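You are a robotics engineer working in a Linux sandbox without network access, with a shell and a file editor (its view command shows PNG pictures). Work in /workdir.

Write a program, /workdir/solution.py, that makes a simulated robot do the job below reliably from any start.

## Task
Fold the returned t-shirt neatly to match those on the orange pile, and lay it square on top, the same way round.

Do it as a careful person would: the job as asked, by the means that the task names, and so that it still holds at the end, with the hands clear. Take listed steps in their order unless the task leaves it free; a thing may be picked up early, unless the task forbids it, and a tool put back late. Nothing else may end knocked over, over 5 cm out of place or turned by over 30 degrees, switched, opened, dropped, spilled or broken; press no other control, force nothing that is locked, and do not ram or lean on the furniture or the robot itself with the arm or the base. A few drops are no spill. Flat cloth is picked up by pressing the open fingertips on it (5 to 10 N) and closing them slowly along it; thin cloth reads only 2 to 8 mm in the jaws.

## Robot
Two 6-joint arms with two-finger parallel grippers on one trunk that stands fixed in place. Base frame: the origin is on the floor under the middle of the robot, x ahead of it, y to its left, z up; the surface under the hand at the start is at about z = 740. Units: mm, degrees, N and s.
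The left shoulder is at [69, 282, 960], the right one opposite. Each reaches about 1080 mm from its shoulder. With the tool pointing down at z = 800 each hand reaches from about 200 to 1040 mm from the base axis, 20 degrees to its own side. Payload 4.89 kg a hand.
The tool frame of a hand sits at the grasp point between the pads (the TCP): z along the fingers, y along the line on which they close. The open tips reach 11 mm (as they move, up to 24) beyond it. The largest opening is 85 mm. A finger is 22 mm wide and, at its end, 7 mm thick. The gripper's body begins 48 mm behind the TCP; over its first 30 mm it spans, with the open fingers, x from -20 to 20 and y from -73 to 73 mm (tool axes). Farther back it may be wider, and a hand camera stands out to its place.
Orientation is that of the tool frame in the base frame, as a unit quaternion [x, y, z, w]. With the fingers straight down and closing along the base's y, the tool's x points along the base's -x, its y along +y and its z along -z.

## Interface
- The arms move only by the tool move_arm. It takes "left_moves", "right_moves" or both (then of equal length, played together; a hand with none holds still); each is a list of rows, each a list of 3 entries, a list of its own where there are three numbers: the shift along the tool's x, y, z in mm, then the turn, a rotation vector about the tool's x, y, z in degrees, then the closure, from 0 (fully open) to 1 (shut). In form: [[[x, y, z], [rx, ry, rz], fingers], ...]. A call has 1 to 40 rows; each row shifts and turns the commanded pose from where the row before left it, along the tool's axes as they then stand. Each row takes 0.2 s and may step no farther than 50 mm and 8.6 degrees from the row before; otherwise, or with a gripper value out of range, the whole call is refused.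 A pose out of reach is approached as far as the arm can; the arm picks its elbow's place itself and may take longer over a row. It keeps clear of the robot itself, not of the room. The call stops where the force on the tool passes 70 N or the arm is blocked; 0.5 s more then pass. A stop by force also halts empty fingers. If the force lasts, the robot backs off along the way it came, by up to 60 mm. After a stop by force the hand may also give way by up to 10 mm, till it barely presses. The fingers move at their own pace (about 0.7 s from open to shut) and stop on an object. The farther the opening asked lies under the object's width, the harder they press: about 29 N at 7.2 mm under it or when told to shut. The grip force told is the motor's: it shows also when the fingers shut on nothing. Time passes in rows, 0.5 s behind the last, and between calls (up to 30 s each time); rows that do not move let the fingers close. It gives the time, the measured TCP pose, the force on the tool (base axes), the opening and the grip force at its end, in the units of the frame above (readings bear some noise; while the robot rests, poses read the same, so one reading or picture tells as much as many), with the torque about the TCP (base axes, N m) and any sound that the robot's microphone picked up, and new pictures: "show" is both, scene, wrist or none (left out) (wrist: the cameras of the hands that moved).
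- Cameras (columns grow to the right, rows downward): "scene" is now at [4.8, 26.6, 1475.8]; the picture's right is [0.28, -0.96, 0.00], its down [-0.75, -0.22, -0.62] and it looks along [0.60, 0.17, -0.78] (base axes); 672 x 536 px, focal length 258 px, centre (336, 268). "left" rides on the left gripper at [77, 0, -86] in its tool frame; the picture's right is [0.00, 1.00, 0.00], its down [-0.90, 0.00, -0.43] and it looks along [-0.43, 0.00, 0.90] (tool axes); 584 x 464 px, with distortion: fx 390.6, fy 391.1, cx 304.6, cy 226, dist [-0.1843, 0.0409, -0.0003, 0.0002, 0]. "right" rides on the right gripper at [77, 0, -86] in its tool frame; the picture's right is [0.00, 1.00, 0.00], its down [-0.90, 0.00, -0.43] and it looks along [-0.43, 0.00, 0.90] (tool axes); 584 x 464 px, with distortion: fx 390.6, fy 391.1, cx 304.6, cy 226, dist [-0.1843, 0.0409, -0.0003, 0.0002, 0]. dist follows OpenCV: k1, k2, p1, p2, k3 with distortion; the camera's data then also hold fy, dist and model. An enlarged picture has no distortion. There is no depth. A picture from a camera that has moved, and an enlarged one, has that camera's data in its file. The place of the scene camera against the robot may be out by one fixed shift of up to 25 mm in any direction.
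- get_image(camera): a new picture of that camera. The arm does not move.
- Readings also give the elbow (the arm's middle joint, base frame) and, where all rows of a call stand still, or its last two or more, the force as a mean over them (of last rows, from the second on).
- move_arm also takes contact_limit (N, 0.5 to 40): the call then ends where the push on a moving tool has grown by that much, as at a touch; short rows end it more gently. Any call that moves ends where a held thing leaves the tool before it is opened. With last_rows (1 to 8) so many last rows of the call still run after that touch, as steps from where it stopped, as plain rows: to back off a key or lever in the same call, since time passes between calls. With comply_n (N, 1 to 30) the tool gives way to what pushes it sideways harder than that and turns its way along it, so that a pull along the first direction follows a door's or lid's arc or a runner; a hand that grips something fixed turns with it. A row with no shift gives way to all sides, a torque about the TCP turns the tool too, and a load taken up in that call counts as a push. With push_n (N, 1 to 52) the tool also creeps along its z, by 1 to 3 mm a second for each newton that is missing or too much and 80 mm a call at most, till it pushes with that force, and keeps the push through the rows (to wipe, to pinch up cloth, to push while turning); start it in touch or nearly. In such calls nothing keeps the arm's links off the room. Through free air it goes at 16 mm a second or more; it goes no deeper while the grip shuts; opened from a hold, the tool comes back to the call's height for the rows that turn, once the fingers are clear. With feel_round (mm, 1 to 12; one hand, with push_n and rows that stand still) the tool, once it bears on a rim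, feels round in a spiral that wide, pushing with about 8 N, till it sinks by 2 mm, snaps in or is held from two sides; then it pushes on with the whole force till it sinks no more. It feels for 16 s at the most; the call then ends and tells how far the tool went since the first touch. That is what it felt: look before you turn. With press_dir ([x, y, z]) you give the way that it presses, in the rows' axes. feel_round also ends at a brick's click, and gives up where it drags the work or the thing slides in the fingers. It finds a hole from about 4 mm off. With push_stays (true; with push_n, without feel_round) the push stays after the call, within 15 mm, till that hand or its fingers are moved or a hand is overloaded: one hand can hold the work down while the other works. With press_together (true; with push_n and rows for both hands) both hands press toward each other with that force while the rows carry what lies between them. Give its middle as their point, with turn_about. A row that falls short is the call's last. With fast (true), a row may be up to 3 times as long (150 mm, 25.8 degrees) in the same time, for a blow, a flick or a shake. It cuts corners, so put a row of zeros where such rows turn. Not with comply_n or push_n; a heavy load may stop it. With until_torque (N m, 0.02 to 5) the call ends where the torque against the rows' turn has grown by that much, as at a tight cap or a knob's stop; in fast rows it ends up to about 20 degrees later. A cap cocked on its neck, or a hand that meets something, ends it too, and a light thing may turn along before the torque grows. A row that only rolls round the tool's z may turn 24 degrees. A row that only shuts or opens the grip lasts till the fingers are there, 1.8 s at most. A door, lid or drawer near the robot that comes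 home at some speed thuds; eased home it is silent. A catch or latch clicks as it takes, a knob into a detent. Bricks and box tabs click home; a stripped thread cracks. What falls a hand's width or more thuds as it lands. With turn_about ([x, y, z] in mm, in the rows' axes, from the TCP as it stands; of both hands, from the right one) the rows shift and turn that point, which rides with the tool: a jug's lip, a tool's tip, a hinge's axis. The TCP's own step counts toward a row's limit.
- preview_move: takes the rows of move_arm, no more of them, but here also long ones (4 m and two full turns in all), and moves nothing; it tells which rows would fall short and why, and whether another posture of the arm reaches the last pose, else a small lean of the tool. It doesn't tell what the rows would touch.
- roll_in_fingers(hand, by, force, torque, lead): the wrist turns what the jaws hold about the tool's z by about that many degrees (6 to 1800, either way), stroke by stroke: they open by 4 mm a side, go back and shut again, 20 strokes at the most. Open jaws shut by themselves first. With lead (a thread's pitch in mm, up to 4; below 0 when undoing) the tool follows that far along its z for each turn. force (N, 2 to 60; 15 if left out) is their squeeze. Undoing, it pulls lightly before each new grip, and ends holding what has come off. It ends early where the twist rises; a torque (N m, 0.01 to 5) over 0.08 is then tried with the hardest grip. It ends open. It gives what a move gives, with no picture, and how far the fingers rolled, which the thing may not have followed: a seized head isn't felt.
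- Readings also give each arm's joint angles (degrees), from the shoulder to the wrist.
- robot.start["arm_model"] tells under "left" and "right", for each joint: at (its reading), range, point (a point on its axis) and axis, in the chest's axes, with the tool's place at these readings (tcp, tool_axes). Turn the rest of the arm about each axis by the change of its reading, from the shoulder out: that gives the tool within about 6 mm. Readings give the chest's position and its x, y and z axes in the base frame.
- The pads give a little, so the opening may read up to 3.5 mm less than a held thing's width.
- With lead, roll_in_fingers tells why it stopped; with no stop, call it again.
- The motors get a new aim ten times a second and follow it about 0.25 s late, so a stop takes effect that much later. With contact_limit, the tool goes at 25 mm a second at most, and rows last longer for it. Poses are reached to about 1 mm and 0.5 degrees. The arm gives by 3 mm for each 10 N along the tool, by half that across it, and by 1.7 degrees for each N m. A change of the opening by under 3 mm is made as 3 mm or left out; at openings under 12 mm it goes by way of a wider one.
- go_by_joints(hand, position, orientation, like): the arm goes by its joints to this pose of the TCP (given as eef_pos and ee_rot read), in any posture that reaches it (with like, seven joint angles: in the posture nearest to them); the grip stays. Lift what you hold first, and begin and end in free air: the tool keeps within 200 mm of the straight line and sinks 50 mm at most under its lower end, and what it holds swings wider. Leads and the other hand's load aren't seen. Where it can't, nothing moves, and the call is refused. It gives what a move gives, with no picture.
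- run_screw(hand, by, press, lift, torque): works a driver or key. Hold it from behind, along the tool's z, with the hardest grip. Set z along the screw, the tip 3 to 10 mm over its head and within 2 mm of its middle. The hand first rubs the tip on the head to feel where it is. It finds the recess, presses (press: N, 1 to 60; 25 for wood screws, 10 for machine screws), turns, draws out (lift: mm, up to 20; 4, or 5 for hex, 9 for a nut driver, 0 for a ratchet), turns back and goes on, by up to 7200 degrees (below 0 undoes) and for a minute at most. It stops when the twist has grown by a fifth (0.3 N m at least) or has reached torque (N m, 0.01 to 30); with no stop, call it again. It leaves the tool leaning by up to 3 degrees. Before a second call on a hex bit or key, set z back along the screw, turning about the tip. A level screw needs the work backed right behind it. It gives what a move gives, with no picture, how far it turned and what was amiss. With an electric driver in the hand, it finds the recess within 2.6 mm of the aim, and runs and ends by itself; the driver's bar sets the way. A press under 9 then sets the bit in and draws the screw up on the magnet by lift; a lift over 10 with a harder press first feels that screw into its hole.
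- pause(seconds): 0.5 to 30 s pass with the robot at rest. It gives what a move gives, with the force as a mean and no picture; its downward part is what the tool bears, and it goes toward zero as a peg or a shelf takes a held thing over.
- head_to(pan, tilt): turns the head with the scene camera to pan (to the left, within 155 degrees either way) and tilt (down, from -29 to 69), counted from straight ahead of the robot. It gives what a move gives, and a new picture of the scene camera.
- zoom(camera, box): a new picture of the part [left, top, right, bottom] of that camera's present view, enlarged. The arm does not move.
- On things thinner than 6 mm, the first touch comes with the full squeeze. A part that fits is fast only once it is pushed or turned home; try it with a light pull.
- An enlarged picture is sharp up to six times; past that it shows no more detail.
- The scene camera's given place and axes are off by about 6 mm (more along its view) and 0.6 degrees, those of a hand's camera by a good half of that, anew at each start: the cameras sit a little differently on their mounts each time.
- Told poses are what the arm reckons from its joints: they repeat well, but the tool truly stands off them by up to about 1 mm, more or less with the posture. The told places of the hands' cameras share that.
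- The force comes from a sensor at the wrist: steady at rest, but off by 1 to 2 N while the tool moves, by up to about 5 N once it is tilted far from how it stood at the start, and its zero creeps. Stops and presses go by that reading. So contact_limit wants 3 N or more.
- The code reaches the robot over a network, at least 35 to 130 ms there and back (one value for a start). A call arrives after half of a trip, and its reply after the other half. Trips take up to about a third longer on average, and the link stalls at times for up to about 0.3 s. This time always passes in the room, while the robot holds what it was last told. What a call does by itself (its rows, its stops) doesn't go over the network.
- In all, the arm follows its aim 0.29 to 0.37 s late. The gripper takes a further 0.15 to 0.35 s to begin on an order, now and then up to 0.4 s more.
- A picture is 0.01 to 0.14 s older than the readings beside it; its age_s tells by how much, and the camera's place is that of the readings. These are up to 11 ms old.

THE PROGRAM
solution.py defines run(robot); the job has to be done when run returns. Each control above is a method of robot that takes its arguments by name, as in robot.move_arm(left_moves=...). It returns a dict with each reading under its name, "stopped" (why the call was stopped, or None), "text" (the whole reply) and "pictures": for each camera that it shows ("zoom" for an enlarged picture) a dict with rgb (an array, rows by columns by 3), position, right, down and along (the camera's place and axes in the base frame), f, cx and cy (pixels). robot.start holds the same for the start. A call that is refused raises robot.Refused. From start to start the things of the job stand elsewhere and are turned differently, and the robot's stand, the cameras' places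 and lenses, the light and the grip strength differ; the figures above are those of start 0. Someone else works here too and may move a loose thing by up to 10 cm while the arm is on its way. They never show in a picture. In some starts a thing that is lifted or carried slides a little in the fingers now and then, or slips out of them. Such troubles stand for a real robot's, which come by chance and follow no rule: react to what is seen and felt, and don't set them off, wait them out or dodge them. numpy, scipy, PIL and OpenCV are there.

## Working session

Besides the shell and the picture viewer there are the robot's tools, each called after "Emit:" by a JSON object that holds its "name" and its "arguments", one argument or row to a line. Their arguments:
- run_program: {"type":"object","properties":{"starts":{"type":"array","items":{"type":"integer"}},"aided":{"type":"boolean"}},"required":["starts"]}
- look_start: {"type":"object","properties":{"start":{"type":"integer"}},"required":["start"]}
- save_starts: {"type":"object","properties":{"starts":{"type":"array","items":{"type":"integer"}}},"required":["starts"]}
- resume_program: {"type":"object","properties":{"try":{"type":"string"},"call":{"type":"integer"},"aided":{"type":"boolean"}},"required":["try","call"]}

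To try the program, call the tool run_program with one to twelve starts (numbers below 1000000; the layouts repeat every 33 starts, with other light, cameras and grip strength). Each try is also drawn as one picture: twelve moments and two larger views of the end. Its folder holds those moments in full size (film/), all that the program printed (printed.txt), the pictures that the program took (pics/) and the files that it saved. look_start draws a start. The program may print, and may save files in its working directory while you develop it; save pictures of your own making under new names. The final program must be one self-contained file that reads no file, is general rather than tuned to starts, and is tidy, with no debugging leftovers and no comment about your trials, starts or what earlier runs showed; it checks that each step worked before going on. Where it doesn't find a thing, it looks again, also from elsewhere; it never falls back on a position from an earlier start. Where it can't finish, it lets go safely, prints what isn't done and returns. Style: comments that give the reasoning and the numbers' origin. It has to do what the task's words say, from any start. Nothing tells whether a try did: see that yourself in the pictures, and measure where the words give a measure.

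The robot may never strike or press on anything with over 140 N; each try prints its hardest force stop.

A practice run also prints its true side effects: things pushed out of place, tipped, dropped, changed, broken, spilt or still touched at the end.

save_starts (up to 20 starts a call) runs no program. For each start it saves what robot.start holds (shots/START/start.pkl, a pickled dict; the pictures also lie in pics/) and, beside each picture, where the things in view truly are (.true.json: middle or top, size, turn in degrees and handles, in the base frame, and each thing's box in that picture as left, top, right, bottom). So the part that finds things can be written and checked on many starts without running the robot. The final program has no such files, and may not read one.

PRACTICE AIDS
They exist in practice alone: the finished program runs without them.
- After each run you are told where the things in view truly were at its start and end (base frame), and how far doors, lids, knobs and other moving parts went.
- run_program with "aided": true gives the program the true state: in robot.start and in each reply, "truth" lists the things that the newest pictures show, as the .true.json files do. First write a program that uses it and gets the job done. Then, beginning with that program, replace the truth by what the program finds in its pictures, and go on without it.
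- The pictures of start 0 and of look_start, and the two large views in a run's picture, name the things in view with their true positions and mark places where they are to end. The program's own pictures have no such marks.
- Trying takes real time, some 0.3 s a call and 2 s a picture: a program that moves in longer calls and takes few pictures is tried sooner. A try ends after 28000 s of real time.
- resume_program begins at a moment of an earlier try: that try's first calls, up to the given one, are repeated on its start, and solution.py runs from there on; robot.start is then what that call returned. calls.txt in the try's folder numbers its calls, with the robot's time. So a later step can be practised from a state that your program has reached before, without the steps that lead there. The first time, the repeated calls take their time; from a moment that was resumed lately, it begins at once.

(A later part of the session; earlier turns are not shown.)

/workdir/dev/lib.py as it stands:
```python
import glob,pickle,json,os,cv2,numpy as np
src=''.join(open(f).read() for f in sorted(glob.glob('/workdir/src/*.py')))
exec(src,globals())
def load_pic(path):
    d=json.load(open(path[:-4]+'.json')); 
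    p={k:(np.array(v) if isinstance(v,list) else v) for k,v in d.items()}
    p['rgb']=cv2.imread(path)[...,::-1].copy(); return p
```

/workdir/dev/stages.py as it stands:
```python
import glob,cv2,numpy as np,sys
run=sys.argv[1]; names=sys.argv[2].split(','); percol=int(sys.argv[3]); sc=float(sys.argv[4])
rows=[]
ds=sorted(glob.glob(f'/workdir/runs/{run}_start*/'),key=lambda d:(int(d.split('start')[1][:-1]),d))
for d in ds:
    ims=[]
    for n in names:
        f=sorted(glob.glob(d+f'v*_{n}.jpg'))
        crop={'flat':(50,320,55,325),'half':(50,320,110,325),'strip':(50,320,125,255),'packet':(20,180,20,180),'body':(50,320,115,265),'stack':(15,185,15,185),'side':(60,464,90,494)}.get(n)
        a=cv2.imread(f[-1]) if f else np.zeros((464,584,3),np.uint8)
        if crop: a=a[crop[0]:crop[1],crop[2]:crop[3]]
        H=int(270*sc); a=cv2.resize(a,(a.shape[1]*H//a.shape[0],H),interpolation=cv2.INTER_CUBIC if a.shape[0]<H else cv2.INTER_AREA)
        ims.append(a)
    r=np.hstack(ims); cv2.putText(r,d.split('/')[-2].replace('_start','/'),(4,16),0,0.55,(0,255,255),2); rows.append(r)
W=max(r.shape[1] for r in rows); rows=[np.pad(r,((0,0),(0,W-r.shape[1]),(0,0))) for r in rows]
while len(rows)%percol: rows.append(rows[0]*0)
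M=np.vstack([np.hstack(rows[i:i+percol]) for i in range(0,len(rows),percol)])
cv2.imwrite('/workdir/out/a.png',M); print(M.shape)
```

```bash
cd /workdir; for d in $(ls -d runs/042_start* | sort -t t -k3 -n); do echo "== $d"; grep -E "^the |^packet L|^stack L|^on pile|^truth|^off|^felt|FLAW|STOP|SHORT|SETBACK|MISSED" $d/log.txt | cut -c1-170; tail -3 $d/printed.txt; done
```

```text
== runs/042_start0
felt 42.5
the open shirt L 439 W 314 (315) dir -3.5 fill 0.99 neck [ 59. -39.] [432. 447.] foot [415.   5.]
the open shirt L 423 W 317 (315) dir -4.3 fill 1.02 neck [ 54. -52.] [425. 426.] foot [422. 148.]
the open shirt L 433 W 315 (315) dir -6.1 fill 1.02 neck [ 62. -45.] [427. 440.] foot [411.  17.]
the first fold L 438 W 256 (250) dir -6.4 fill 0.99 neck [ 82. -21.] [431. 444.] foot [407.   2.]
the second fold L 433 W 189 (185) dir -2.9 fill 0.97 neck [ 33. -77.] [433. 436.] foot [410.  18.]
MISSED the cloth could not be pinched
packet L 225 W 206 h 27 fill 0.94 overhang 6 dir -179.0 centre [579.  13.] print 5284.0 [21. 60.] flaw is not the size of the others
FLAW is not the size of the others
off [ 451. -129.] turn -149.2
packet L 224 W 206 h 27 fill 0.93 overhang 6 dir 42.6 centre [681. -32.] print 5052.0 [21. 61.] flaw is not the size of the others
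FLAW is not the size of the others
off [358. -65.] turn -10.8
packet L 224 W 204 h 27 fill 0.93 overhang 7 dir 29.4 centre [ 922. -297.] print 4812.0 [20. 61.] flaw is not the size of the others
FLAW is not the size of the others
off [ 6. -0.] turn 2.4
stack L 224 W 200 h 70 fill 0.93 overhang 9 dir 30.6 centre [ 708. -437.] print 4844.0 [16. 58.] flaw None
on pile: up 27 turn -1.2 foot [2. 4.] overhang 18 print [12. 15.]
truth corners [[82.0, 11.0], [-88.0, 4.0], [-111.0, 184.0], [108.0, 205.0]] neck [ 21. 221.] top 35.0
stack L 223 W 201 h 70 fill 0.93 overhang 8 dir 31.0 centre [ 708. -436.] print 5040.0 [17. 58.] flaw None
on pile: up 27 turn -0.8 foot [2. 4.] overhang 19 print [12. 15.]
truth corners [[90.0, 12.0], [-88.0, 4.0], [-82.0, 215.0], [113.0, 202.0]] neck [ 24. 221.] top 27.0
Trying again: the cloth could not be pinched.
The shirt is folded and lies square on the pile.
== runs/042_start1
felt 42.5
the open shirt L 421 W 323 (315) dir 1.4 fill 1.00 neck [ 52. -53.] [425. 422.] foot [550.  -0.]
SHORT t=188.0 ['left hand out of reach, approached as far as the arm can: row 3 (row 3: the arm would meet the other arm; short by 3.0 mm and 0.0 degrees)']
SHORT t=189.8 ['left hand out of reach, approached as far as the arm can: row 1 (row 1: the arm would meet the other arm; short by 34.0 mm and 7.0 degrees)']
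SETBACK a move was cut short: a hand fell short of its aim
SHORT t=191.9 ['left hand out of reach, approached as far as the arm can: row 1 (row 1: the arm would meet the other arm; short by 10.0 mm and 0.0 degrees)']
the open shirt L 409 W 320 (315) dir 0.9 fill 1.01 neck [ 55. -47.] [413. 411.] foot [552.  -1.]
the open shirt L 410 W 317 (315) dir -0.1 fill 1.05 neck [ 57. -45.] [413. 414.] foot [ 548. -134.]
the open shirt L 412 W 322 (315) dir 0.3 fill 1.08 neck [ 54. -57.] [416. 411.] foot [538.   5.]
the first fold L 420 W 246 (251) dir -2.7 fill 1.02 neck [99. -6.] [419. 423.] foot [529. -10.]
the second fold L 423 W 169 (179) dir 0.3 fill 0.99 neck [ 62. -44.] [424. 422.] foot [524.  14.]
packet L 215 W 173 h 27 fill 0.95 overhang 2 dir 178.9 centre [643.  19.] print 5408.0 [ 0. 53.] flaw None
off [ 637. -327.] turn -167.3
packet L 214 W 175 h 27 fill 0.94 overhang 3 dir 16.1 centre [ 851. -136.] print 5208.0 [-1. 55.] flaw None
off [ 443. -154.] turn -4.5
SETBACK a place is out of reach
the open shirt L 432 W 316 (315) dir -2.9 fill 0.95 neck [ 42. -51.] [425. 437.] foot [540.  -0.]
SHORT t=558.4 ['left hand out of reach, approached as far as the arm can: row 3 (row 3: the arm would meet the other arm; short by 11.0 mm and 1.0 degrees)']
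the open shirt L 417 W 313 (315) dir 0.2 fill 1.01 neck [ 40. -54.] [413. 423.] foot [ 535. -143.]
the open shirt L 418 W 322 (315) dir -0.1 fill 1.00 neck [ 43. -77.] [412. 415.] foot [526.   0.]
the first fold L 431 W 242 (251) dir -1.7 fill 0.94 neck [ 92. -34.] [420. 425.] foot [520. -21.]
the second fold L 434 W 175 (180) dir -1.8 fill 0.96 neck [ 68. -55.] [422. 428.] foot [517.  -3.]
packet L 220 W 173 h 27 fill 0.95 overhang 4 dir 176.1 centre [630.  -8.] print 4868.0 [-10.  61.] flaw None
off [ 612. -347.] turn -164.5
packet L 221 W 173 h 27 fill 0.94 overhang 2 dir 14.2 centre [ 843. -154.] print 4628.0 [-10.  64.] flaw None
off [ 427. -168.] turn -2.5
SETBACK a place is out of reach
SETBACK the hem corners did not come free
the open shirt L 427 W 323 (315) dir -1.0 fill 1.00 neck [ 50. -54.] [428. 431.] foot [549.  -0.]
the open shirt L 416 W 316 (315) dir -0.1 fill 1.06 neck [ 52. -49.] [418. 420.] foot [ 546. -141.]
the open shirt L 423 W 323 (315) dir -0.5 fill 1.06 neck [ 62. -49.] [421. 429.] foot [537.  -0.]
the first fold L 427 W 245 (251) dir -0.9 fill 1.03 neck [100. -16.] [424. 428.] foot [533. -22.]
the second fold L 426 W 171 (179) dir 3.6 fill 0.99 neck [ 53. -59.] [427. 421.] foot [534.  -3.]
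packet L 215 W 177 h 27 fill 0.95 overhang 2 dir -171.7 centre [652.  -1.] print 5136.0 [ 7. 55.] flaw None
off [ 614. -322.] turn -176.7
packet L 220 W 176 h 27 fill 0.94 overhang 2 dir 17.5 centre [ 862. -148.] print 4940.0 [ 8. 58.] flaw None
off [ 429. -148.] turn -5.9
SETBACK a place is out of reach
the open shirt L 426 W 316 (315) dir -2.5 fill 0.98 neck [ 47. -47.] [420. 433.] foot [545.   4.]
the open shirt L 412 W 314 (315) dir -1.0 fill 1.02 neck [ 45. -49.] [407. 417.] foot [ 542. -137.]
the open shirt L 417 W 320 (315) dir 0.7 fill 1.03 neck [ 49. -59.] [411. 424.] foot [539.  -3.]
the first fold L 425 W 243 (250) dir -2.0 fill 0.98 neck [ 91. -42.] [414. 418.] foot [532. -17.]
the second fold L 422 W 178 (180) dir -0.6 fill 0.97 neck [ 58. -63.] [416. 418.] foot [529.   2.]
packet L 215 W 174 h 27 fill 0.95 overhang 5 dir -178.1 centre [644.  -0.] print 5016.0 [-4. 54.] flaw None
off [ 617. -329.] turn -170.3
packet L 215 W 174 h 27 fill 0.95 overhang 3 dir 17.4 centre [ 851. -148.] print 4620.0 [-5. 56.] flaw None
off [ 430. -155.] turn -5.6
SETBACK a place is out of reach
Setback: a place is out of reach.
Setback: a place is out of reach.
Not done: the shirt is not neatly folded on the pile, because a place is out of reach.
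== runs/042_start2
felt 42.799999999999955
the open shirt L 423 W 307 (315) dir 1.8 fill 1.02 neck [ 48. -57.] [428. 421.] foot [543.  -2.]
the open shirt L 414 W 311 (315) dir -0.5 fill 1.06 neck [ 50. -55.] [420. 414.] foot [531. 141.]
the open shirt L 415 W 309 (315) dir -1.6 fill 1.08 neck [ 54. -51.] [420. 416.] foot [526.  10.]
the first fold L 425 W 246 (246) dir -2.2 fill 1.03 neck [ 83. -21.] [428. 424.] foot [515.  -8.]
the second fold L 429 W 181 (184) dir -1.6 fill 0.96 neck [ 47. -55.] [431. 428.] foot [512.   8.]
packet L 222 W 194 h 27 fill 0.94 overhang 5 dir -179.8 centre [625.  10.] print 5176.0 [ 7. 58.] flaw None
off [ 598. -311.] turn -170.3
packet L 219 W 194 h 27 fill 0.94 overhang 4 dir 23.8 centre [ 811. -122.] print 4980.0 [ 7. 58.] flaw None
off [ 436. -149.] turn -13.9
packet L 217 W 194 h 27 fill 0.94 overhang 3 dir 9.1 centre [1027. -523.] print 4976.0 [ 7. 59.] flaw None
off [ 4. -4.] turn 0.7
stack L 222 W 191 h 70 fill 0.94 overhang 5 dir 7.8 centre [ 785. -570.] print 4796.0 [ 6. 55.] flaw None
on pile: up 27 turn -2.1 foot [3. 6.] overhang 14 print [ 2. 14.]
truth corners [[87.0, 19.0], [-93.0, 21.0], [-110.0, 203.0], [88.0, 209.0]] neck [ -8. 222.] top 40.0
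stack L 221 W 192 h 70 fill 0.95 overhang 6 dir 7.9 centre [ 785. -569.] print 4720.0 [ 8. 55.] flaw None
on pile: up 27 turn -2.0 foot [4. 6.] overhang 14 print [ 4. 15.]
truth corners [[88.0, 17.0], [-93.0, 20.0], [-104.0, 213.0], [81.0, 215.0]] neck [ -6. 221.] top 28.0
The shirt is folded and lies square on the pile.
== runs/042_start3
felt 42.200000000000045
the open shirt L 422 W 321 (315) dir -1.6 fill 1.00 neck [ 59. -52.] [427. 421.] foot [ 430. -170.]
the open shirt L 421 W 322 (315) dir -0.9 fill 1.04 neck [ 58. -49.] [425. 422.] foot [ 420. -314.]
the open shirt L 424 W 324 (315) dir -0.2 fill 1.04 neck [ 59. -58.] [431. 422.] foot [ 418. -172.]
the first fold L 428 W 245 (254) dir -1.5 fill 0.99 neck [ 98. -19.] [432. 424.] foot [ 415. -191.]
the second fold L 434 W 179 (184) dir 1.0 fill 0.97 neck [ 61. -55.] [438. 425.] foot [ 413. -175.]
packet L 225 W 187 h 27 fill 0.94 overhang 6 dir -179.3 centre [ 569. -194.] print 5148.0 [-9. 65.] flaw None
off [ 635. -402.] turn 169.3
packet L 226 W 189 h 27 fill 0.94 overhang 6 dir -15.0 centre [ 721. -429.] print 4852.0 [-11.  67.] flaw None
off [ 431. -213.] turn 4.9
packet L 225 W 187 h 27 fill 0.94 overhang 7 dir -13.4 centre [ 850. -886.] print 4944.0 [-9. 67.] flaw None
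off [ 2. -5.] turn 3.3
stack L 220 W 191 h 69 fill 0.95 overhang 10 dir -16.5 centre [ 594. -854.] print 4592.0 [-10.  60.] flaw None
on pile: up 27 turn -6.4 foot [2. 0.] overhang 35 print [-22.  12.]
truth corners [[-77.0, -9.0], [-124.0, 193.0], [51.0, 225.0], [95.0, 28.0]] neck [-49. 209.] top 37.0
FLAW is not square on the pile
stack L 223 W 191 h 69 fill 0.94 overhang 6 dir -15.8 centre [ 594. -854.] print 4816.0 [-12.  63.] flaw None
on pile: up 27 turn -5.7 foot [ 1. -1.] overhang 30 print [-23.  13.]
truth corners [[-77.0, -12.0], [-122.0, 192.0], [54.0, 225.0], [96.0, 27.0]] neck [-49. 209.] top 35.0
FLAW is not square on the pile
The shirt is folded and lies square on the pile.
== runs/042_start7
felt 43.200000000000045
the open shirt L 433 W 312 (315) dir 2.8 fill 0.98 neck [ 46. -56.] [440. 430.] foot [420.  -9.]
the open shirt L 423 W 318 (315) dir 0.5 fill 1.03 neck [ 46. -64.] [431. 418.] foot [409. 131.]
the open shirt L 422 W 317 (315) dir 0.0 fill 1.06 neck [ 51. -57.] [428. 422.] foot [406.  -4.]
the first fold L 426 W 242 (248) dir -0.3 fill 1.03 neck [ 88. -21.] [427. 426.] foot [402. -26.]
the second fold L 431 W 170 (180) dir 0.5 fill 0.97 neck [ 53. -60.] [429. 426.] foot [402.  -2.]
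packet L 218 W 183 h 27 fill 0.95 overhang 2 dir -179.1 centre [562.   0.] print 5332.0 [ 4. 57.] flaw None
off [ 452. -164.] turn -153.5
packet L 216 W 185 h 27 fill 0.94 overhang 3 dir 34.3 centre [675. -45.] print 5024.0 [ 4. 57.] flaw None
off [358. -81.] turn -6.7
packet L 218 W 184 h 27 fill 0.94 overhang 3 dir 26.6 centre [ 913. -323.] print 5152.0 [ 5. 59.] flaw None
off [ 3. -1.] turn 0.8
stack L 220 W 180 h 70 fill 0.94 overhang 2 dir 25.1 centre [ 699. -443.] print 4176.0 [ 7. 55.] flaw is not smooth
on pile: up 27 turn -2.3 foot [-1.  6.] overhang 15 print [-1. 16.]
truth corners [[82.0, 26.0], [-95.0, 27.0], [-103.0, 213.0], [76.0, 218.0]] neck [ -5. 231.] top 38.0
FLAW is not smooth
stack L 217 W 183 h 70 fill 0.94 overhang 4 dir 26.1 centre [ 698. -442.] print 4324.0 [ 7. 57.] flaw None
on pile: up 27 turn -1.4 foot [-2.  7.] overhang 15 print [-1. 19.]
truth corners [[82.0, 25.0], [-95.0, 26.0], [-102.0, 213.0], [83.0, 216.0]] neck [ -5. 229.] top 32.0
The shirt is folded and lies square on the pile.
== runs/042_start9
felt 42.700000000000045
the open shirt L 422 W 321 (315) dir 2.4 fill 0.99 neck [ 50. -57.] [427. 422.] foot [ 426. -177.]
the open shirt L 420 W 317 (315) dir 2.9 fill 1.03 neck [ 52. -56.] [424. 421.] foot [ 423. -323.]
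the open shirt L 427 W 318 (315) dir 3.7 fill 1.03 neck [ 45. -66.] [432. 424.] foot [ 404. -183.]
the first fold L 427 W 241 (248) dir 1.5 fill 1.01 neck [ 89. -19.] [429. 426.] foot [ 408. -199.]
the second fold L 431 W 165 (179) dir 3.9 fill 0.97 neck [ 51. -60.] [432. 425.] foot [ 404. -180.]
packet L 215 W 163 h 27 fill 0.95 overhang 3 dir -176.9 centre [ 573. -176.] print 5532.0 [ 2. 55.] flaw None
off [643.  70.] turn -155.8
packet L 214 W 163 h 27 fill 0.95 overhang 4 dir 30.5 centre [ 637. -364.] print 5348.0 [ 3. 55.] flaw None
off [448.  40.] turn -3.3
packet L 213 W 164 h 27 fill 0.95 overhang 4 dir 27.4 centre [ 803. -777.] print 5468.0 [ 2. 55.] flaw None
off [ 4. -1.] turn -0.0
stack L 211 W 162 h 70 fill 0.94 overhang 10 dir 25.2 centre [ 587. -894.] print 5072.0 [ 0. 47.] flaw None
on pile: up 27 turn -2.1 foot [2. 7.] overhang 10 print [-4.  9.]
truth corners [[78.0, 15.0], [-79.0, 15.0], [-99.0, 201.0], [85.0, 210.0]] neck [-18. 208.] top 37.0
stack L 210 W 164 h 70 fill 0.95 overhang 10 dir 24.5 centre [ 588. -895.] print 5196.0 [ 1. 47.] flaw None
on pile: up 27 turn -2.8 foot [2. 8.] overhang 11 print [-4. 11.]
truth corners [[79.0, 10.0], [-80.0, 12.0], [-103.0, 204.0], [85.0, 210.0]] neck [-17. 208.] top 30.0
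The shirt is folded and lies square on the pile.
== runs/042_start12
felt 43.0
the open shirt L 470 W 313 (315) dir -45.9 fill 0.86 neck [144.  94.] [455. 447.] foot [392.  76.]
SETBACK the open shirt does not lie true
the open shirt L 426 W 311 (315) dir -0.2 fill 1.02 neck [ 56. -48.] [427. 429.] foot [422.   3.]
the open shirt L 417 W 314 (315) dir -2.2 fill 1.06 neck [ 50. -54.] [419. 419.] foot [419. 143.]
the open shirt L 417 W 315 (315) dir -3.4 fill 1.08 neck [ 58. -53.] [416. 419.] foot [410.   3.]
the first fold L 424 W 247 (248) dir -3.3 fill 1.04 neck [ 90. -19.] [423. 426.] foot [405. -14.]
the second fold L 425 W 175 (181) dir -0.9 fill 0.98 neck [ 49. -61.] [423. 424.] foot [405.   5.]
packet L 220 W 183 h 27 fill 0.95 overhang 3 dir -179.8 centre [564.   9.] print 5168.0 [12. 58.] flaw None
off [508.  31.] turn 12.2
packet L 221 W 184 h 27 fill 0.94 overhang 4 dir -167.8 centre [482. 508.] print 5156.0 [11. 59.] flaw None
off [2. 3.] turn 0.2
stack L 215 W 179 h 70 fill 0.94 overhang 4 dir -165.6 centre [733. 564.] print 4632.0 [10. 52.] flaw None
on pile: up 27 turn 1.9 foot [-1.  2.] overhang 11 print [5. 8.]
truth corners [[85.0, 5.0], [-82.0, 3.0], [-91.0, 190.0], [104.0, 202.0]] neck [ 17. 215.] top 37.0
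stack L 218 W 181 h 70 fill 0.94 overhang 5 dir -166.0 centre [734. 564.] print 4756.0 [ 9. 56.] flaw None
on pile: up 27 turn 1.6 foot [-0.  0.] overhang 13 print [ 5. 10.]
truth corners [[87.0, 1.0], [-82.0, 2.0], [-67.0, 212.0], [105.0, 204.0]] neck [ 20. 216.] top 29.0
Setback: the open shirt does not lie true.
The shirt is folded and lies square on the pile.
== runs/042_start15
felt 43.299999999999955
the open shirt L 422 W 317 (315) dir 1.1 fill 1.02 neck [ 51. -47.] [426. 423.] foot [426.   0.]
the open shirt L 410 W 314 (315) dir 2.0 fill 1.05 neck [ 62. -37.] [414. 411.] foot [ 428. -139.]
the open shirt L 411 W 315 (315) dir 1.2 fill 1.06 neck [ 56. -52.] [415. 409.] foot [407.   1.]
the first fold L 420 W 241 (248) dir -2.4 fill 1.03 neck [103.  -7.] [422. 418.] foot [394. -10.]
the second fold L 422 W 169 (182) dir 1.8 fill 0.99 neck [ 56. -51.] [423. 416.] foot [394.   3.]
packet L 226 W 171 h 27 fill 0.94 overhang 4 dir -179.5 centre [535.   8.] print 4788.0 [ 3. 64.] flaw None
off [468.  44.] turn -1.8
STOP t=388.1 stopped in row 3 (left hand): the held thing left the tool; the commanded pose is now the measured one
packet L 228 W 171 h 27 fill 0.93 overhang 4 dir 177.5 centre [591. 470.] print 4804.0 [ 1. 65.] flaw None
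off [ 6. -3.] turn 1.0
stack L 218 W 172 h 70 fill 0.96 overhang 7 dir 176.3 centre [847. 472.] print 4388.0 [ 2. 59.] flaw None
on pile: up 27 turn -2.2 foot [1. 2.] overhang 11 print [-5. 16.]
truth corners [[-82.0, -2.0], [-99.0, 207.0], [79.0, 206.0], [75.0, 3.0]] neck [-15. 208.] top 42.0
stack L 221 W 174 h 70 fill 0.95 overhang 5 dir 175.9 centre [850. 473.] print 4612.0 [ 2. 63.] flaw None
on pile: up 27 turn -2.6 foot [ 1. -1.] overhang 11 print [-6. 15.]
truth corners [[77.0, 1.0], [-82.0, -4.0], [-99.0, 207.0], [80.0, 206.0]] neck [-15. 208.] top 31.0
The shirt is folded and lies square on the pile.
== runs/042_start17
felt 42.5
the open shirt L 427 W 312 (315) dir 2.5 fill 0.99 neck [ 56. -46.] [434. 423.] foot [424.  -2.]
the open shirt L 416 W 313 (315) dir 2.9 fill 1.05 neck [ 68. -40.] [419. 419.] foot [ 423. -139.]
the open shirt L 423 W 318 (315) dir 5.6 fill 1.05 neck [ 59. -49.] [431. 421.] foot [414. -13.]
the first fold L 428 W 245 (250) dir 4.7 fill 1.01 neck [ 94. -11.] [433. 425.] foot [414. -29.]
the second fold L 435 W 167 (181) dir 7.3 fill 0.96 neck [ 48. -60.] [439. 424.] foot [410.  -7.]
STOP t=266.5 stopped in row 1 (right hand): the held thing left the tool; the commanded pose is now the measured one
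MISSED the cloth could not be pinched
packet L 206 W 170 h 27 fill 0.94 overhang 3 dir -170.8 centre [586.   7.] print 5136.0 [ 2. 56.] flaw None
off [583. 126.] turn -158.9
packet L 215 W 171 h 27 fill 0.95 overhang 2 dir 33.1 centre [ 615. -159.] print 5028.0 [ 2. 57.] flaw None
off [425.  63.] turn -2.8
packet L 216 W 171 h 27 fill 0.94 overhang 4 dir 29.8 centre [ 775. -554.] print 5076.0 [ 1. 57.] flaw None
off [4. 1.] turn 0.5
SHORT t=371.7 ['right hand out of reach, approached as far as the arm can: row 15 (row 15: joint 6 at its end (1 is at the shoulder); short by 20.0 mm and 5.0 degrees)']
SETBACK a move was cut short: a hand fell short of its aim
SETBACK the hem corners did not come free
the open shirt L 424 W 318 (315) dir 0.0 fill 1.01 neck [ 52. -46.] [430. 424.] foot [422.   3.]
the open shirt L 419 W 315 (315) dir -2.4 fill 1.03 neck [ 59. -41.] [420. 422.] foot [ 422. -126.]
the open shirt L 420 W 318 (315) dir -1.6 fill 1.07 neck [ 57. -48.] [426. 419.] foot [426.  12.]
the first fold L 428 W 249 (250) dir -1.2 fill 1.02 neck [ 90. -11.] [431. 426.] foot [423.  -4.]
the second fold L 430 W 173 (181) dir 1.5 fill 0.98 neck [ 54. -50.] [432. 426.] foot [420.  19.]
packet L 214 W 173 h 27 fill 0.96 overhang 6 dir -176.4 centre [587.  21.] print 5148.0 [ 9. 50.] flaw None
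off [593. 132.] turn -153.1
packet L 214 W 174 h 27 fill 0.96 overhang 4 dir 32.7 centre [ 622. -154.] print 5124.0 [ 9. 51.] flaw None
off [426.  74.] turn -2.3
packet L 213 W 176 h 27 fill 0.96 overhang 5 dir 27.5 centre [ 766. -543.] print 5044.0 [ 7. 52.] flaw None
off [16.  1.] turn 2.9
packet L 213 W 176 h 27 fill 0.96 overhang 4 dir 29.2 centre [ 772. -556.] print 5044.0 [ 7. 52.] flaw None
off [ 2. -0.] turn 1.2
SHORT t=913.6 ['right hand out of reach, approached as far as the arm can: row 15 (row 15: joint 6 at its end (1 is at the shoulder); short by 19.0 mm and 4.0 degrees)']
SETBACK a move was cut short: a hand fell short of its aim
the open shirt L 418 W 309 (315) dir -1.9 fill 1.02 neck [ 70. -32.] [417. 422.] foot [423.   2.]
the open shirt L 413 W 307 (315) dir -2.5 fill 1.07 neck [ 81. -22.] [406. 421.] foot [ 414. -140.]
the open shirt L 417 W 311 (315) dir -0.5 fill 1.08 neck [ 64. -43.] [417. 421.] foot [409.  -0.]
the first fold L 424 W 247 (246) dir 1.0 fill 1.03 neck [ 84. -20.] [427. 427.] foot [408. -16.]
the second fold L 426 W 178 (181) dir 4.4 fill 0.97 neck [ 46. -60.] [427. 425.] foot [406.  -0.]
packet L 213 W 176 h 27 fill 0.94 overhang 4 dir -174.7 centre [568.  13.] print 5060.0 [ 5. 53.] flaw None
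off [596. 112.] turn -154.9
packet L 211 W 177 h 27 fill 0.94 overhang 5 dir 34.9 centre [ 607. -161.] print 4960.0 [ 6. 53.] flaw None
off [426.  59.] turn -4.4
packet L 210 W 178 h 27 fill 0.94 overhang 4 dir 30.1 centre [ 770. -557.] print 5016.0 [ 6. 52.] flaw None
off [ 3. -1.] turn 0.3
SHORT t=1388.1 ['right hand out of reach, approached as far as the arm can: row 15 (row 15: joint 6 at its end (1 is at the shoulder); short by 20.0 mm and 5.0 degrees)']
SETBACK a move was cut short: a hand fell short of its aim
the open shirt L 420 W 311 (315) dir 0.6 fill 1.02 neck [ 58. -46.] [426. 420.] foot [421.  -1.]
the open shirt L 416 W 312 (315) dir 1.7 fill 1.04 neck [ 58. -48.] [417. 419.] foot [ 414. -143.]
the open shirt L 420 W 316 (315) dir 1.5 fill 1.07 neck [ 66. -48.] [421. 419.] foot [407.  -7.]
the first fold L 424 W 249 (249) dir 2.5 fill 1.02 neck [ 94. -18.] [427. 423.] foot [406. -24.]
the second fold L 427 W 175 (181) dir 5.7 fill 0.96 neck [ 49. -60.] [429. 422.] foot [401.  -4.]
packet L 221 W 179 h 27 fill 0.94 overhang 3 dir -173.2 centre [559.  -6.] print 5328.0 [ 3. 57.] flaw None
off [584.  95.] turn -156.2
packet L 222 W 180 h 27 fill 0.93 overhang 4 dir 34.3 centre [ 592. -171.] print 5144.0 [ 1. 59.] flaw None
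off [425.  41.] turn -3.6
packet L 221 W 181 h 27 fill 0.93 overhang 3 dir 30.0 centre [ 770. -557.] print 5216.0 [ 0. 60.] flaw None
off [ 1. -3.] turn 0.7
SHORT t=1721.4 ['right hand out of reach, approached as far as the arm can: row 14 (row 14: joint 6 at its end (1 is at the shoulder); short by 6.0 mm and 1.0 degrees)']
SETBACK a move was cut short: a hand fell short of its aim
SETBACK the hem corners did not come free
Setback: a move was cut short: a hand fell short of its aim.
Setback: the hem corners did not come free.
Not done: the shirt is not neatly folded on the pile, because the hem corners did not come free.
== runs/042_start19
felt 39.700000000000045
the open shirt L 428 W 321 (315) dir 2.1 fill 1.01 neck [ 56. -55.] [432. 426.] foot [421. -26.]
the open shirt L 415 W 324 (315) dir 3.6 fill 1.05 neck [ 53. -56.] [417. 417.] foot [ 427. -166.]
the open shirt L 421 W 325 (315) dir 5.2 fill 1.05 neck [ 51. -65.] [427. 415.] foot [414. -31.]
the first fold L 423 W 239 (254) dir 2.2 fill 1.03 neck [ 99. -15.] [427. 419.] foot [414. -48.]
the second fold L 435 W 171 (184) dir 5.1 fill 0.97 neck [ 60. -53.] [438. 425.] foot [404. -33.]
STOP t=272.8 stopped in row 1 (right hand): the held thing left the tool; the commanded pose is now the measured one
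MISSED the cloth could not be pinched
packet L 222 W 182 h 27 fill 0.93 overhang 3 dir -173.3 centre [572. -31.] print 5344.0 [-15.  65.] flaw None
off [ 564. -517.] turn 142.3
packet L 224 W 182 h 27 fill 0.94 overhang 3 dir -33.8 centre [ 706. -305.] print 5120.0 [-16.  66.] flaw None
off [ 399. -263.] turn 2.7
packet L 224 W 182 h 27 fill 0.93 overhang 3 dir -31.2 centre [ 725. -782.] print 5160.0 [-15.  66.] flaw None
off [-0.  0.] turn 0.0
stack L 220 W 182 h 67 fill 0.95 overhang 6 dir -33.7 centre [ 498. -651.] print 5016.0 [-15.  63.] flaw None
on pile: up 27 turn -2.6 foot [-1. -2.] overhang 17 print [-24.  13.]
truth corners [[-78.0, -4.0], [-107.0, 202.0], [66.0, 215.0], [84.0, 9.0]] neck [-36. 214.] top 33.0
stack L 224 W 183 h 67 fill 0.95 overhang 5 dir -33.7 centre [ 498. -651.] print 5280.0 [-15.  66.] flaw None
on pile: up 27 turn -2.6 foot [-1. -4.] overhang 17 print [-25.  15.]
truth corners [[-78.0, -7.0], [-92.0, 225.0], [64.0, 218.0], [86.0, 8.0]] neck [-40. 214.] top 30.0
Trying again: the cloth could not be pinched.
The shirt is folded and lies square on the pile.
== runs/042_start24
felt 42.5
the open shirt L 427 W 327 (315) dir 2.5 fill 0.98 neck [ 56. -53.] [431. 422.] foot [415.   9.]
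the open shirt L 417 W 322 (315) dir 3.1 fill 1.04 neck [ 57. -47.] [418. 418.] foot [ 422. -137.]
the open shirt L 420 W 330 (315) dir 3.4 fill 1.06 neck [ 70. -53.] [418. 416.] foot [409.   3.]
the first fold L 431 W 257 (255) dir 4.6 fill 1.02 neck [ 85. -24.] [436. 424.] foot [408. -21.]
the second fold L 435 W 185 (181) dir 9.0 fill 0.95 neck [ 47. -67.] [434. 420.] foot [402.  -6.]
packet L 221 W 189 h 27 fill 0.94 overhang 3 dir -169.9 centre [564.  -8.] print 5380.0 [ 5. 63.] flaw None
off [476. -86.] turn -172.2
packet L 220 W 188 h 27 fill 0.95 overhang 4 dir 23.2 centre [ 647. -110.] print 5180.0 [ 5. 64.] flaw None
off [353. -39.] turn -5.2
packet L 220 W 188 h 27 fill 0.95 overhang 4 dir 17.4 centre [ 788. -434.] print 5260.0 [ 5. 64.] flaw None
off [ 1. -5.] turn 0.6
stack L 216 W 182 h 70 fill 0.95 overhang 15 dir 13.2 centre [ 551. -513.] print 4716.0 [ 0. 56.] flaw is not square
on pile: up 27 turn -4.9 foot [8. 3.] overhang 25 print [-1. 12.]
truth corners [[87.0, 15.0], [-78.0, 4.0], [-114.0, 192.0], [97.0, 204.0]] neck [-28. 211.] top 35.0
FLAW is not square on the pile
stack L 214 W 185 h 70 fill 0.95 overhang 12 dir 13.1 centre [ 551. -514.] print 4720.0 [ 0. 58.] flaw None
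on pile: up 27 turn -5.0 foot [8. 3.] overhang 24 print [-2. 14.]
truth corners [[89.0, 14.0], [-78.0, 3.0], [-116.0, 191.0], [97.0, 204.0]] neck [-28. 212.] top 30.0
FLAW is not square on the pile
The shirt is folded and lies square on the pile.
== runs/042_start27
felt 42.89999999999998
SETBACK the hem corners did not come free
the open shirt L 421 W 321 (315) dir 2.8 fill 1.00 neck [ 55. -51.] [427. 418.] foot [426.   1.]
the open shirt L 416 W 319 (315) dir 3.3 fill 1.03 neck [ 55. -49.] [421. 416.] foot [ 425. -144.]
the open shirt L 415 W 324 (315) dir 4.1 fill 1.03 neck [ 58. -57.] [419. 408.] foot [412.  -7.]
the first fold L 419 W 245 (253) dir 2.1 fill 0.99 neck [ 95. -17.] [422. 411.] foot [409. -24.]
the second fold L 423 W 173 (181) dir 4.8 fill 0.97 neck [ 57. -51.] [425. 412.] foot [405.  -7.]
packet L 216 W 169 h 27 fill 0.95 overhang 2 dir -177.4 centre [562.  -6.] print 5112.0 [-4. 55.] flaw None
off [639.  24.] turn -158.4
packet L 218 W 170 h 27 fill 0.94 overhang 3 dir 26.7 centre [ 638. -198.] print 4868.0 [-3. 58.] flaw None
off [431.  15.] turn -2.3
packet L 218 W 171 h 27 fill 0.94 overhang 4 dir 23.9 centre [ 804. -594.] print 4880.0 [-4. 58.] flaw None
off [3. 3.] turn 0.3
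SHORT t=475.2 ['right hand out of reach, approached as far as the arm can: row 16 (row 16: joint 6 at its end (1 is at the shoulder); short by 7.0 mm and 2.0 degrees)']
SETBACK a move was cut short: a hand fell short of its aim
SETBACK the hem corners did not come free
the open shirt L 418 W 319 (315) dir -2.6 fill 0.99 neck [ 54. -55.] [416. 423.] foot [429.   3.]
the open shirt L 414 W 316 (315) dir -2.6 fill 1.04 neck [ 54. -50.] [411. 419.] foot [ 418. -132.]
the open shirt L 417 W 320 (315) dir -1.9 fill 1.05 neck [ 57. -55.] [413. 423.] foot [419.   9.]
the first fold L 423 W 243 (251) dir -4.3 fill 1.01 neck [101. -26.] [419. 418.] foot [411.  -4.]
the second fold L 422 W 171 (181) dir -0.4 fill 1.00 neck [ 59. -61.] [419. 417.] foot [409.  11.]
packet L 219 W 166 h 27 fill 0.96 overhang 4 dir 178.7 centre [566.   9.] print 4976.0 [ 2. 55.] flaw None
off [650.  33.] turn -154.5
packet L 217 W 167 h 27 fill 0.96 overhang 4 dir 27.3 centre [ 644. -178.] print 4880.0 [ 2. 56.] flaw None
off [448.  28.] turn -3.1
packet L 217 W 168 h 27 fill 0.96 overhang 4 dir 23.9 centre [ 803. -596.] print 4944.0 [ 1. 57.] flaw None
off [2. 1.] turn 0.2
SHORT t=1042.9 ['right hand out of reach, approached as far as the arm can: row 16 (row 16: joint 6 at its end (1 is at the shoulder); short by 6.0 mm and 1.0 degrees)']
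SETBACK a move was cut short: a hand fell short of its aim
the open shirt L 425 W 323 (315) dir -2.2 fill 1.01 neck [ 54. -51.] [422. 432.] foot [422.  11.]
the open shirt L 419 W 316 (315) dir -2.0 fill 1.04 neck [ 54. -47.] [416. 425.] foot [ 416. -133.]
the open shirt L 420 W 323 (315) dir -2.0 fill 1.05 neck [ 58. -52.] [418. 428.] foot [416.   9.]
the first fold L 424 W 246 (252) dir -3.3 fill 1.01 neck [ 95. -18.] [420. 429.] foot [411.  -8.]
the second fold L 421 W 173 (181) dir 1.0 fill 1.00 neck [ 51. -65.] [419. 417.] foot [412.   7.]
packet L 220 W 171 h 27 fill 0.97 overhang 4 dir -178.5 centre [567.   2.] print 5052.0 [ 5. 58.] flaw None
off [643.  31.] turn -157.1
packet L 219 W 172 h 27 fill 0.96 overhang 3 dir 27.6 centre [ 646. -187.] print 4924.0 [ 6. 58.] flaw None
off [439.  25.] turn -3.4
packet L 219 W 173 h 27 fill 0.96 overhang 3 dir 22.9 centre [ 808. -594.] print 4992.0 [ 5. 58.] flaw None
off [1. 6.] turn 1.3
SHORT t=1528.9 ['right hand out of reach, approached as far as the arm can: row 16 (row 16: joint 6 at its end (1 is at the shoulder); short by 6.0 mm and 1.0 degrees)']
SETBACK a move was cut short: a hand fell short of its aim
the open shirt L 420 W 319 (315) dir 0.1 fill 1.00 neck [ 67. -37.] [422. 422.] foot [428.   4.]
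the open shirt L 417 W 314 (315) dir 1.0 fill 1.05 neck [ 62. -39.] [418. 419.] foot [ 424. -137.]
the open shirt L 414 W 318 (315) dir 1.4 fill 1.07 neck [ 66. -43.] [417. 414.] foot [418.  -4.]
the first fold L 416 W 246 (250) dir -0.1 fill 1.04 neck [99. -3.] [419. 415.] foot [416. -17.]
the second fold L 423 W 177 (181) dir 2.5 fill 0.98 neck [ 56. -49.] [425. 414.] foot [412.   2.]
packet L 219 W 177 h 27 fill 0.95 overhang 4 dir -177.7 centre [572.   1.] print 4992.0 [-3. 59.] flaw None
off [641.  34.] turn -158.1
packet L 218 W 178 h 27 fill 0.95 overhang 4 dir 27.4 centre [ 645. -195.] print 4784.0 [-3. 59.] flaw None
off [432.  22.] turn -3.2
packet L 219 W 178 h 27 fill 0.95 overhang 3 dir 23.9 centre [ 800. -598.] print 4896.0 [-3. 59.] flaw None
off [ 2. -3.] turn 0.2
SHORT t=2071.9 ['right hand out of reach, approached as far as the arm can: row 16 (row 16: joint 6 at its end (1 is at the shoulder); short by 6.0 mm and 1.0 degrees)']
SETBACK a move was cut short: a hand fell short of its aim
Setback: a move was cut short: a hand fell short of its aim.
Setback: a move was cut short: a hand fell short of its aim.
Not done: the shirt is not neatly folded on the pile, because a move was cut short: a hand fell short of its aim.
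```

```bash
cd /workdir; cp -r src dev/src_042; python3 dev/stages.py 042 body,packet,stack,side 2 0.85; python3 dev/relief.py 042 4 final
```

```text
(1374, 1628, 3)
042/0_final sd 4.0 slope 12 >30:0.02 pct [18. 27. 33.] ncc 0.94 0.0
042/2_final sd 4.0 slope 14 >30:0.05 pct [18. 28. 34.] ncc 0.94 1.0
042/3_final sd 5.2 slope 16 >30:0.10 pct [15. 26. 37.] ncc 0.88 2.0
042/7_final sd 4.7 slope 17 >30:0.15 pct [ 7. 18. 25.] ncc 0.90 1.0
042/9_final sd 4.2 slope 15 >30:0.08 pct [15. 21. 30.] ncc 0.92 0.0
042/12_final sd 4.2 slope 14 >30:0.05 pct [ 9. 18. 27.] ncc 0.83 0.0
042/15_final sd 4.5 slope 15 >30:0.10 pct [15. 24. 33.] ncc 0.93 0.0
042/19_final sd 4.3 slope 13 >30:0.06 pct [12. 25. 33.] ncc 0.91 0.0
042/24_final sd 4.5 slope 17 >30:0.11 pct [11. 20. 28.] ncc 0.82 -1.0
```

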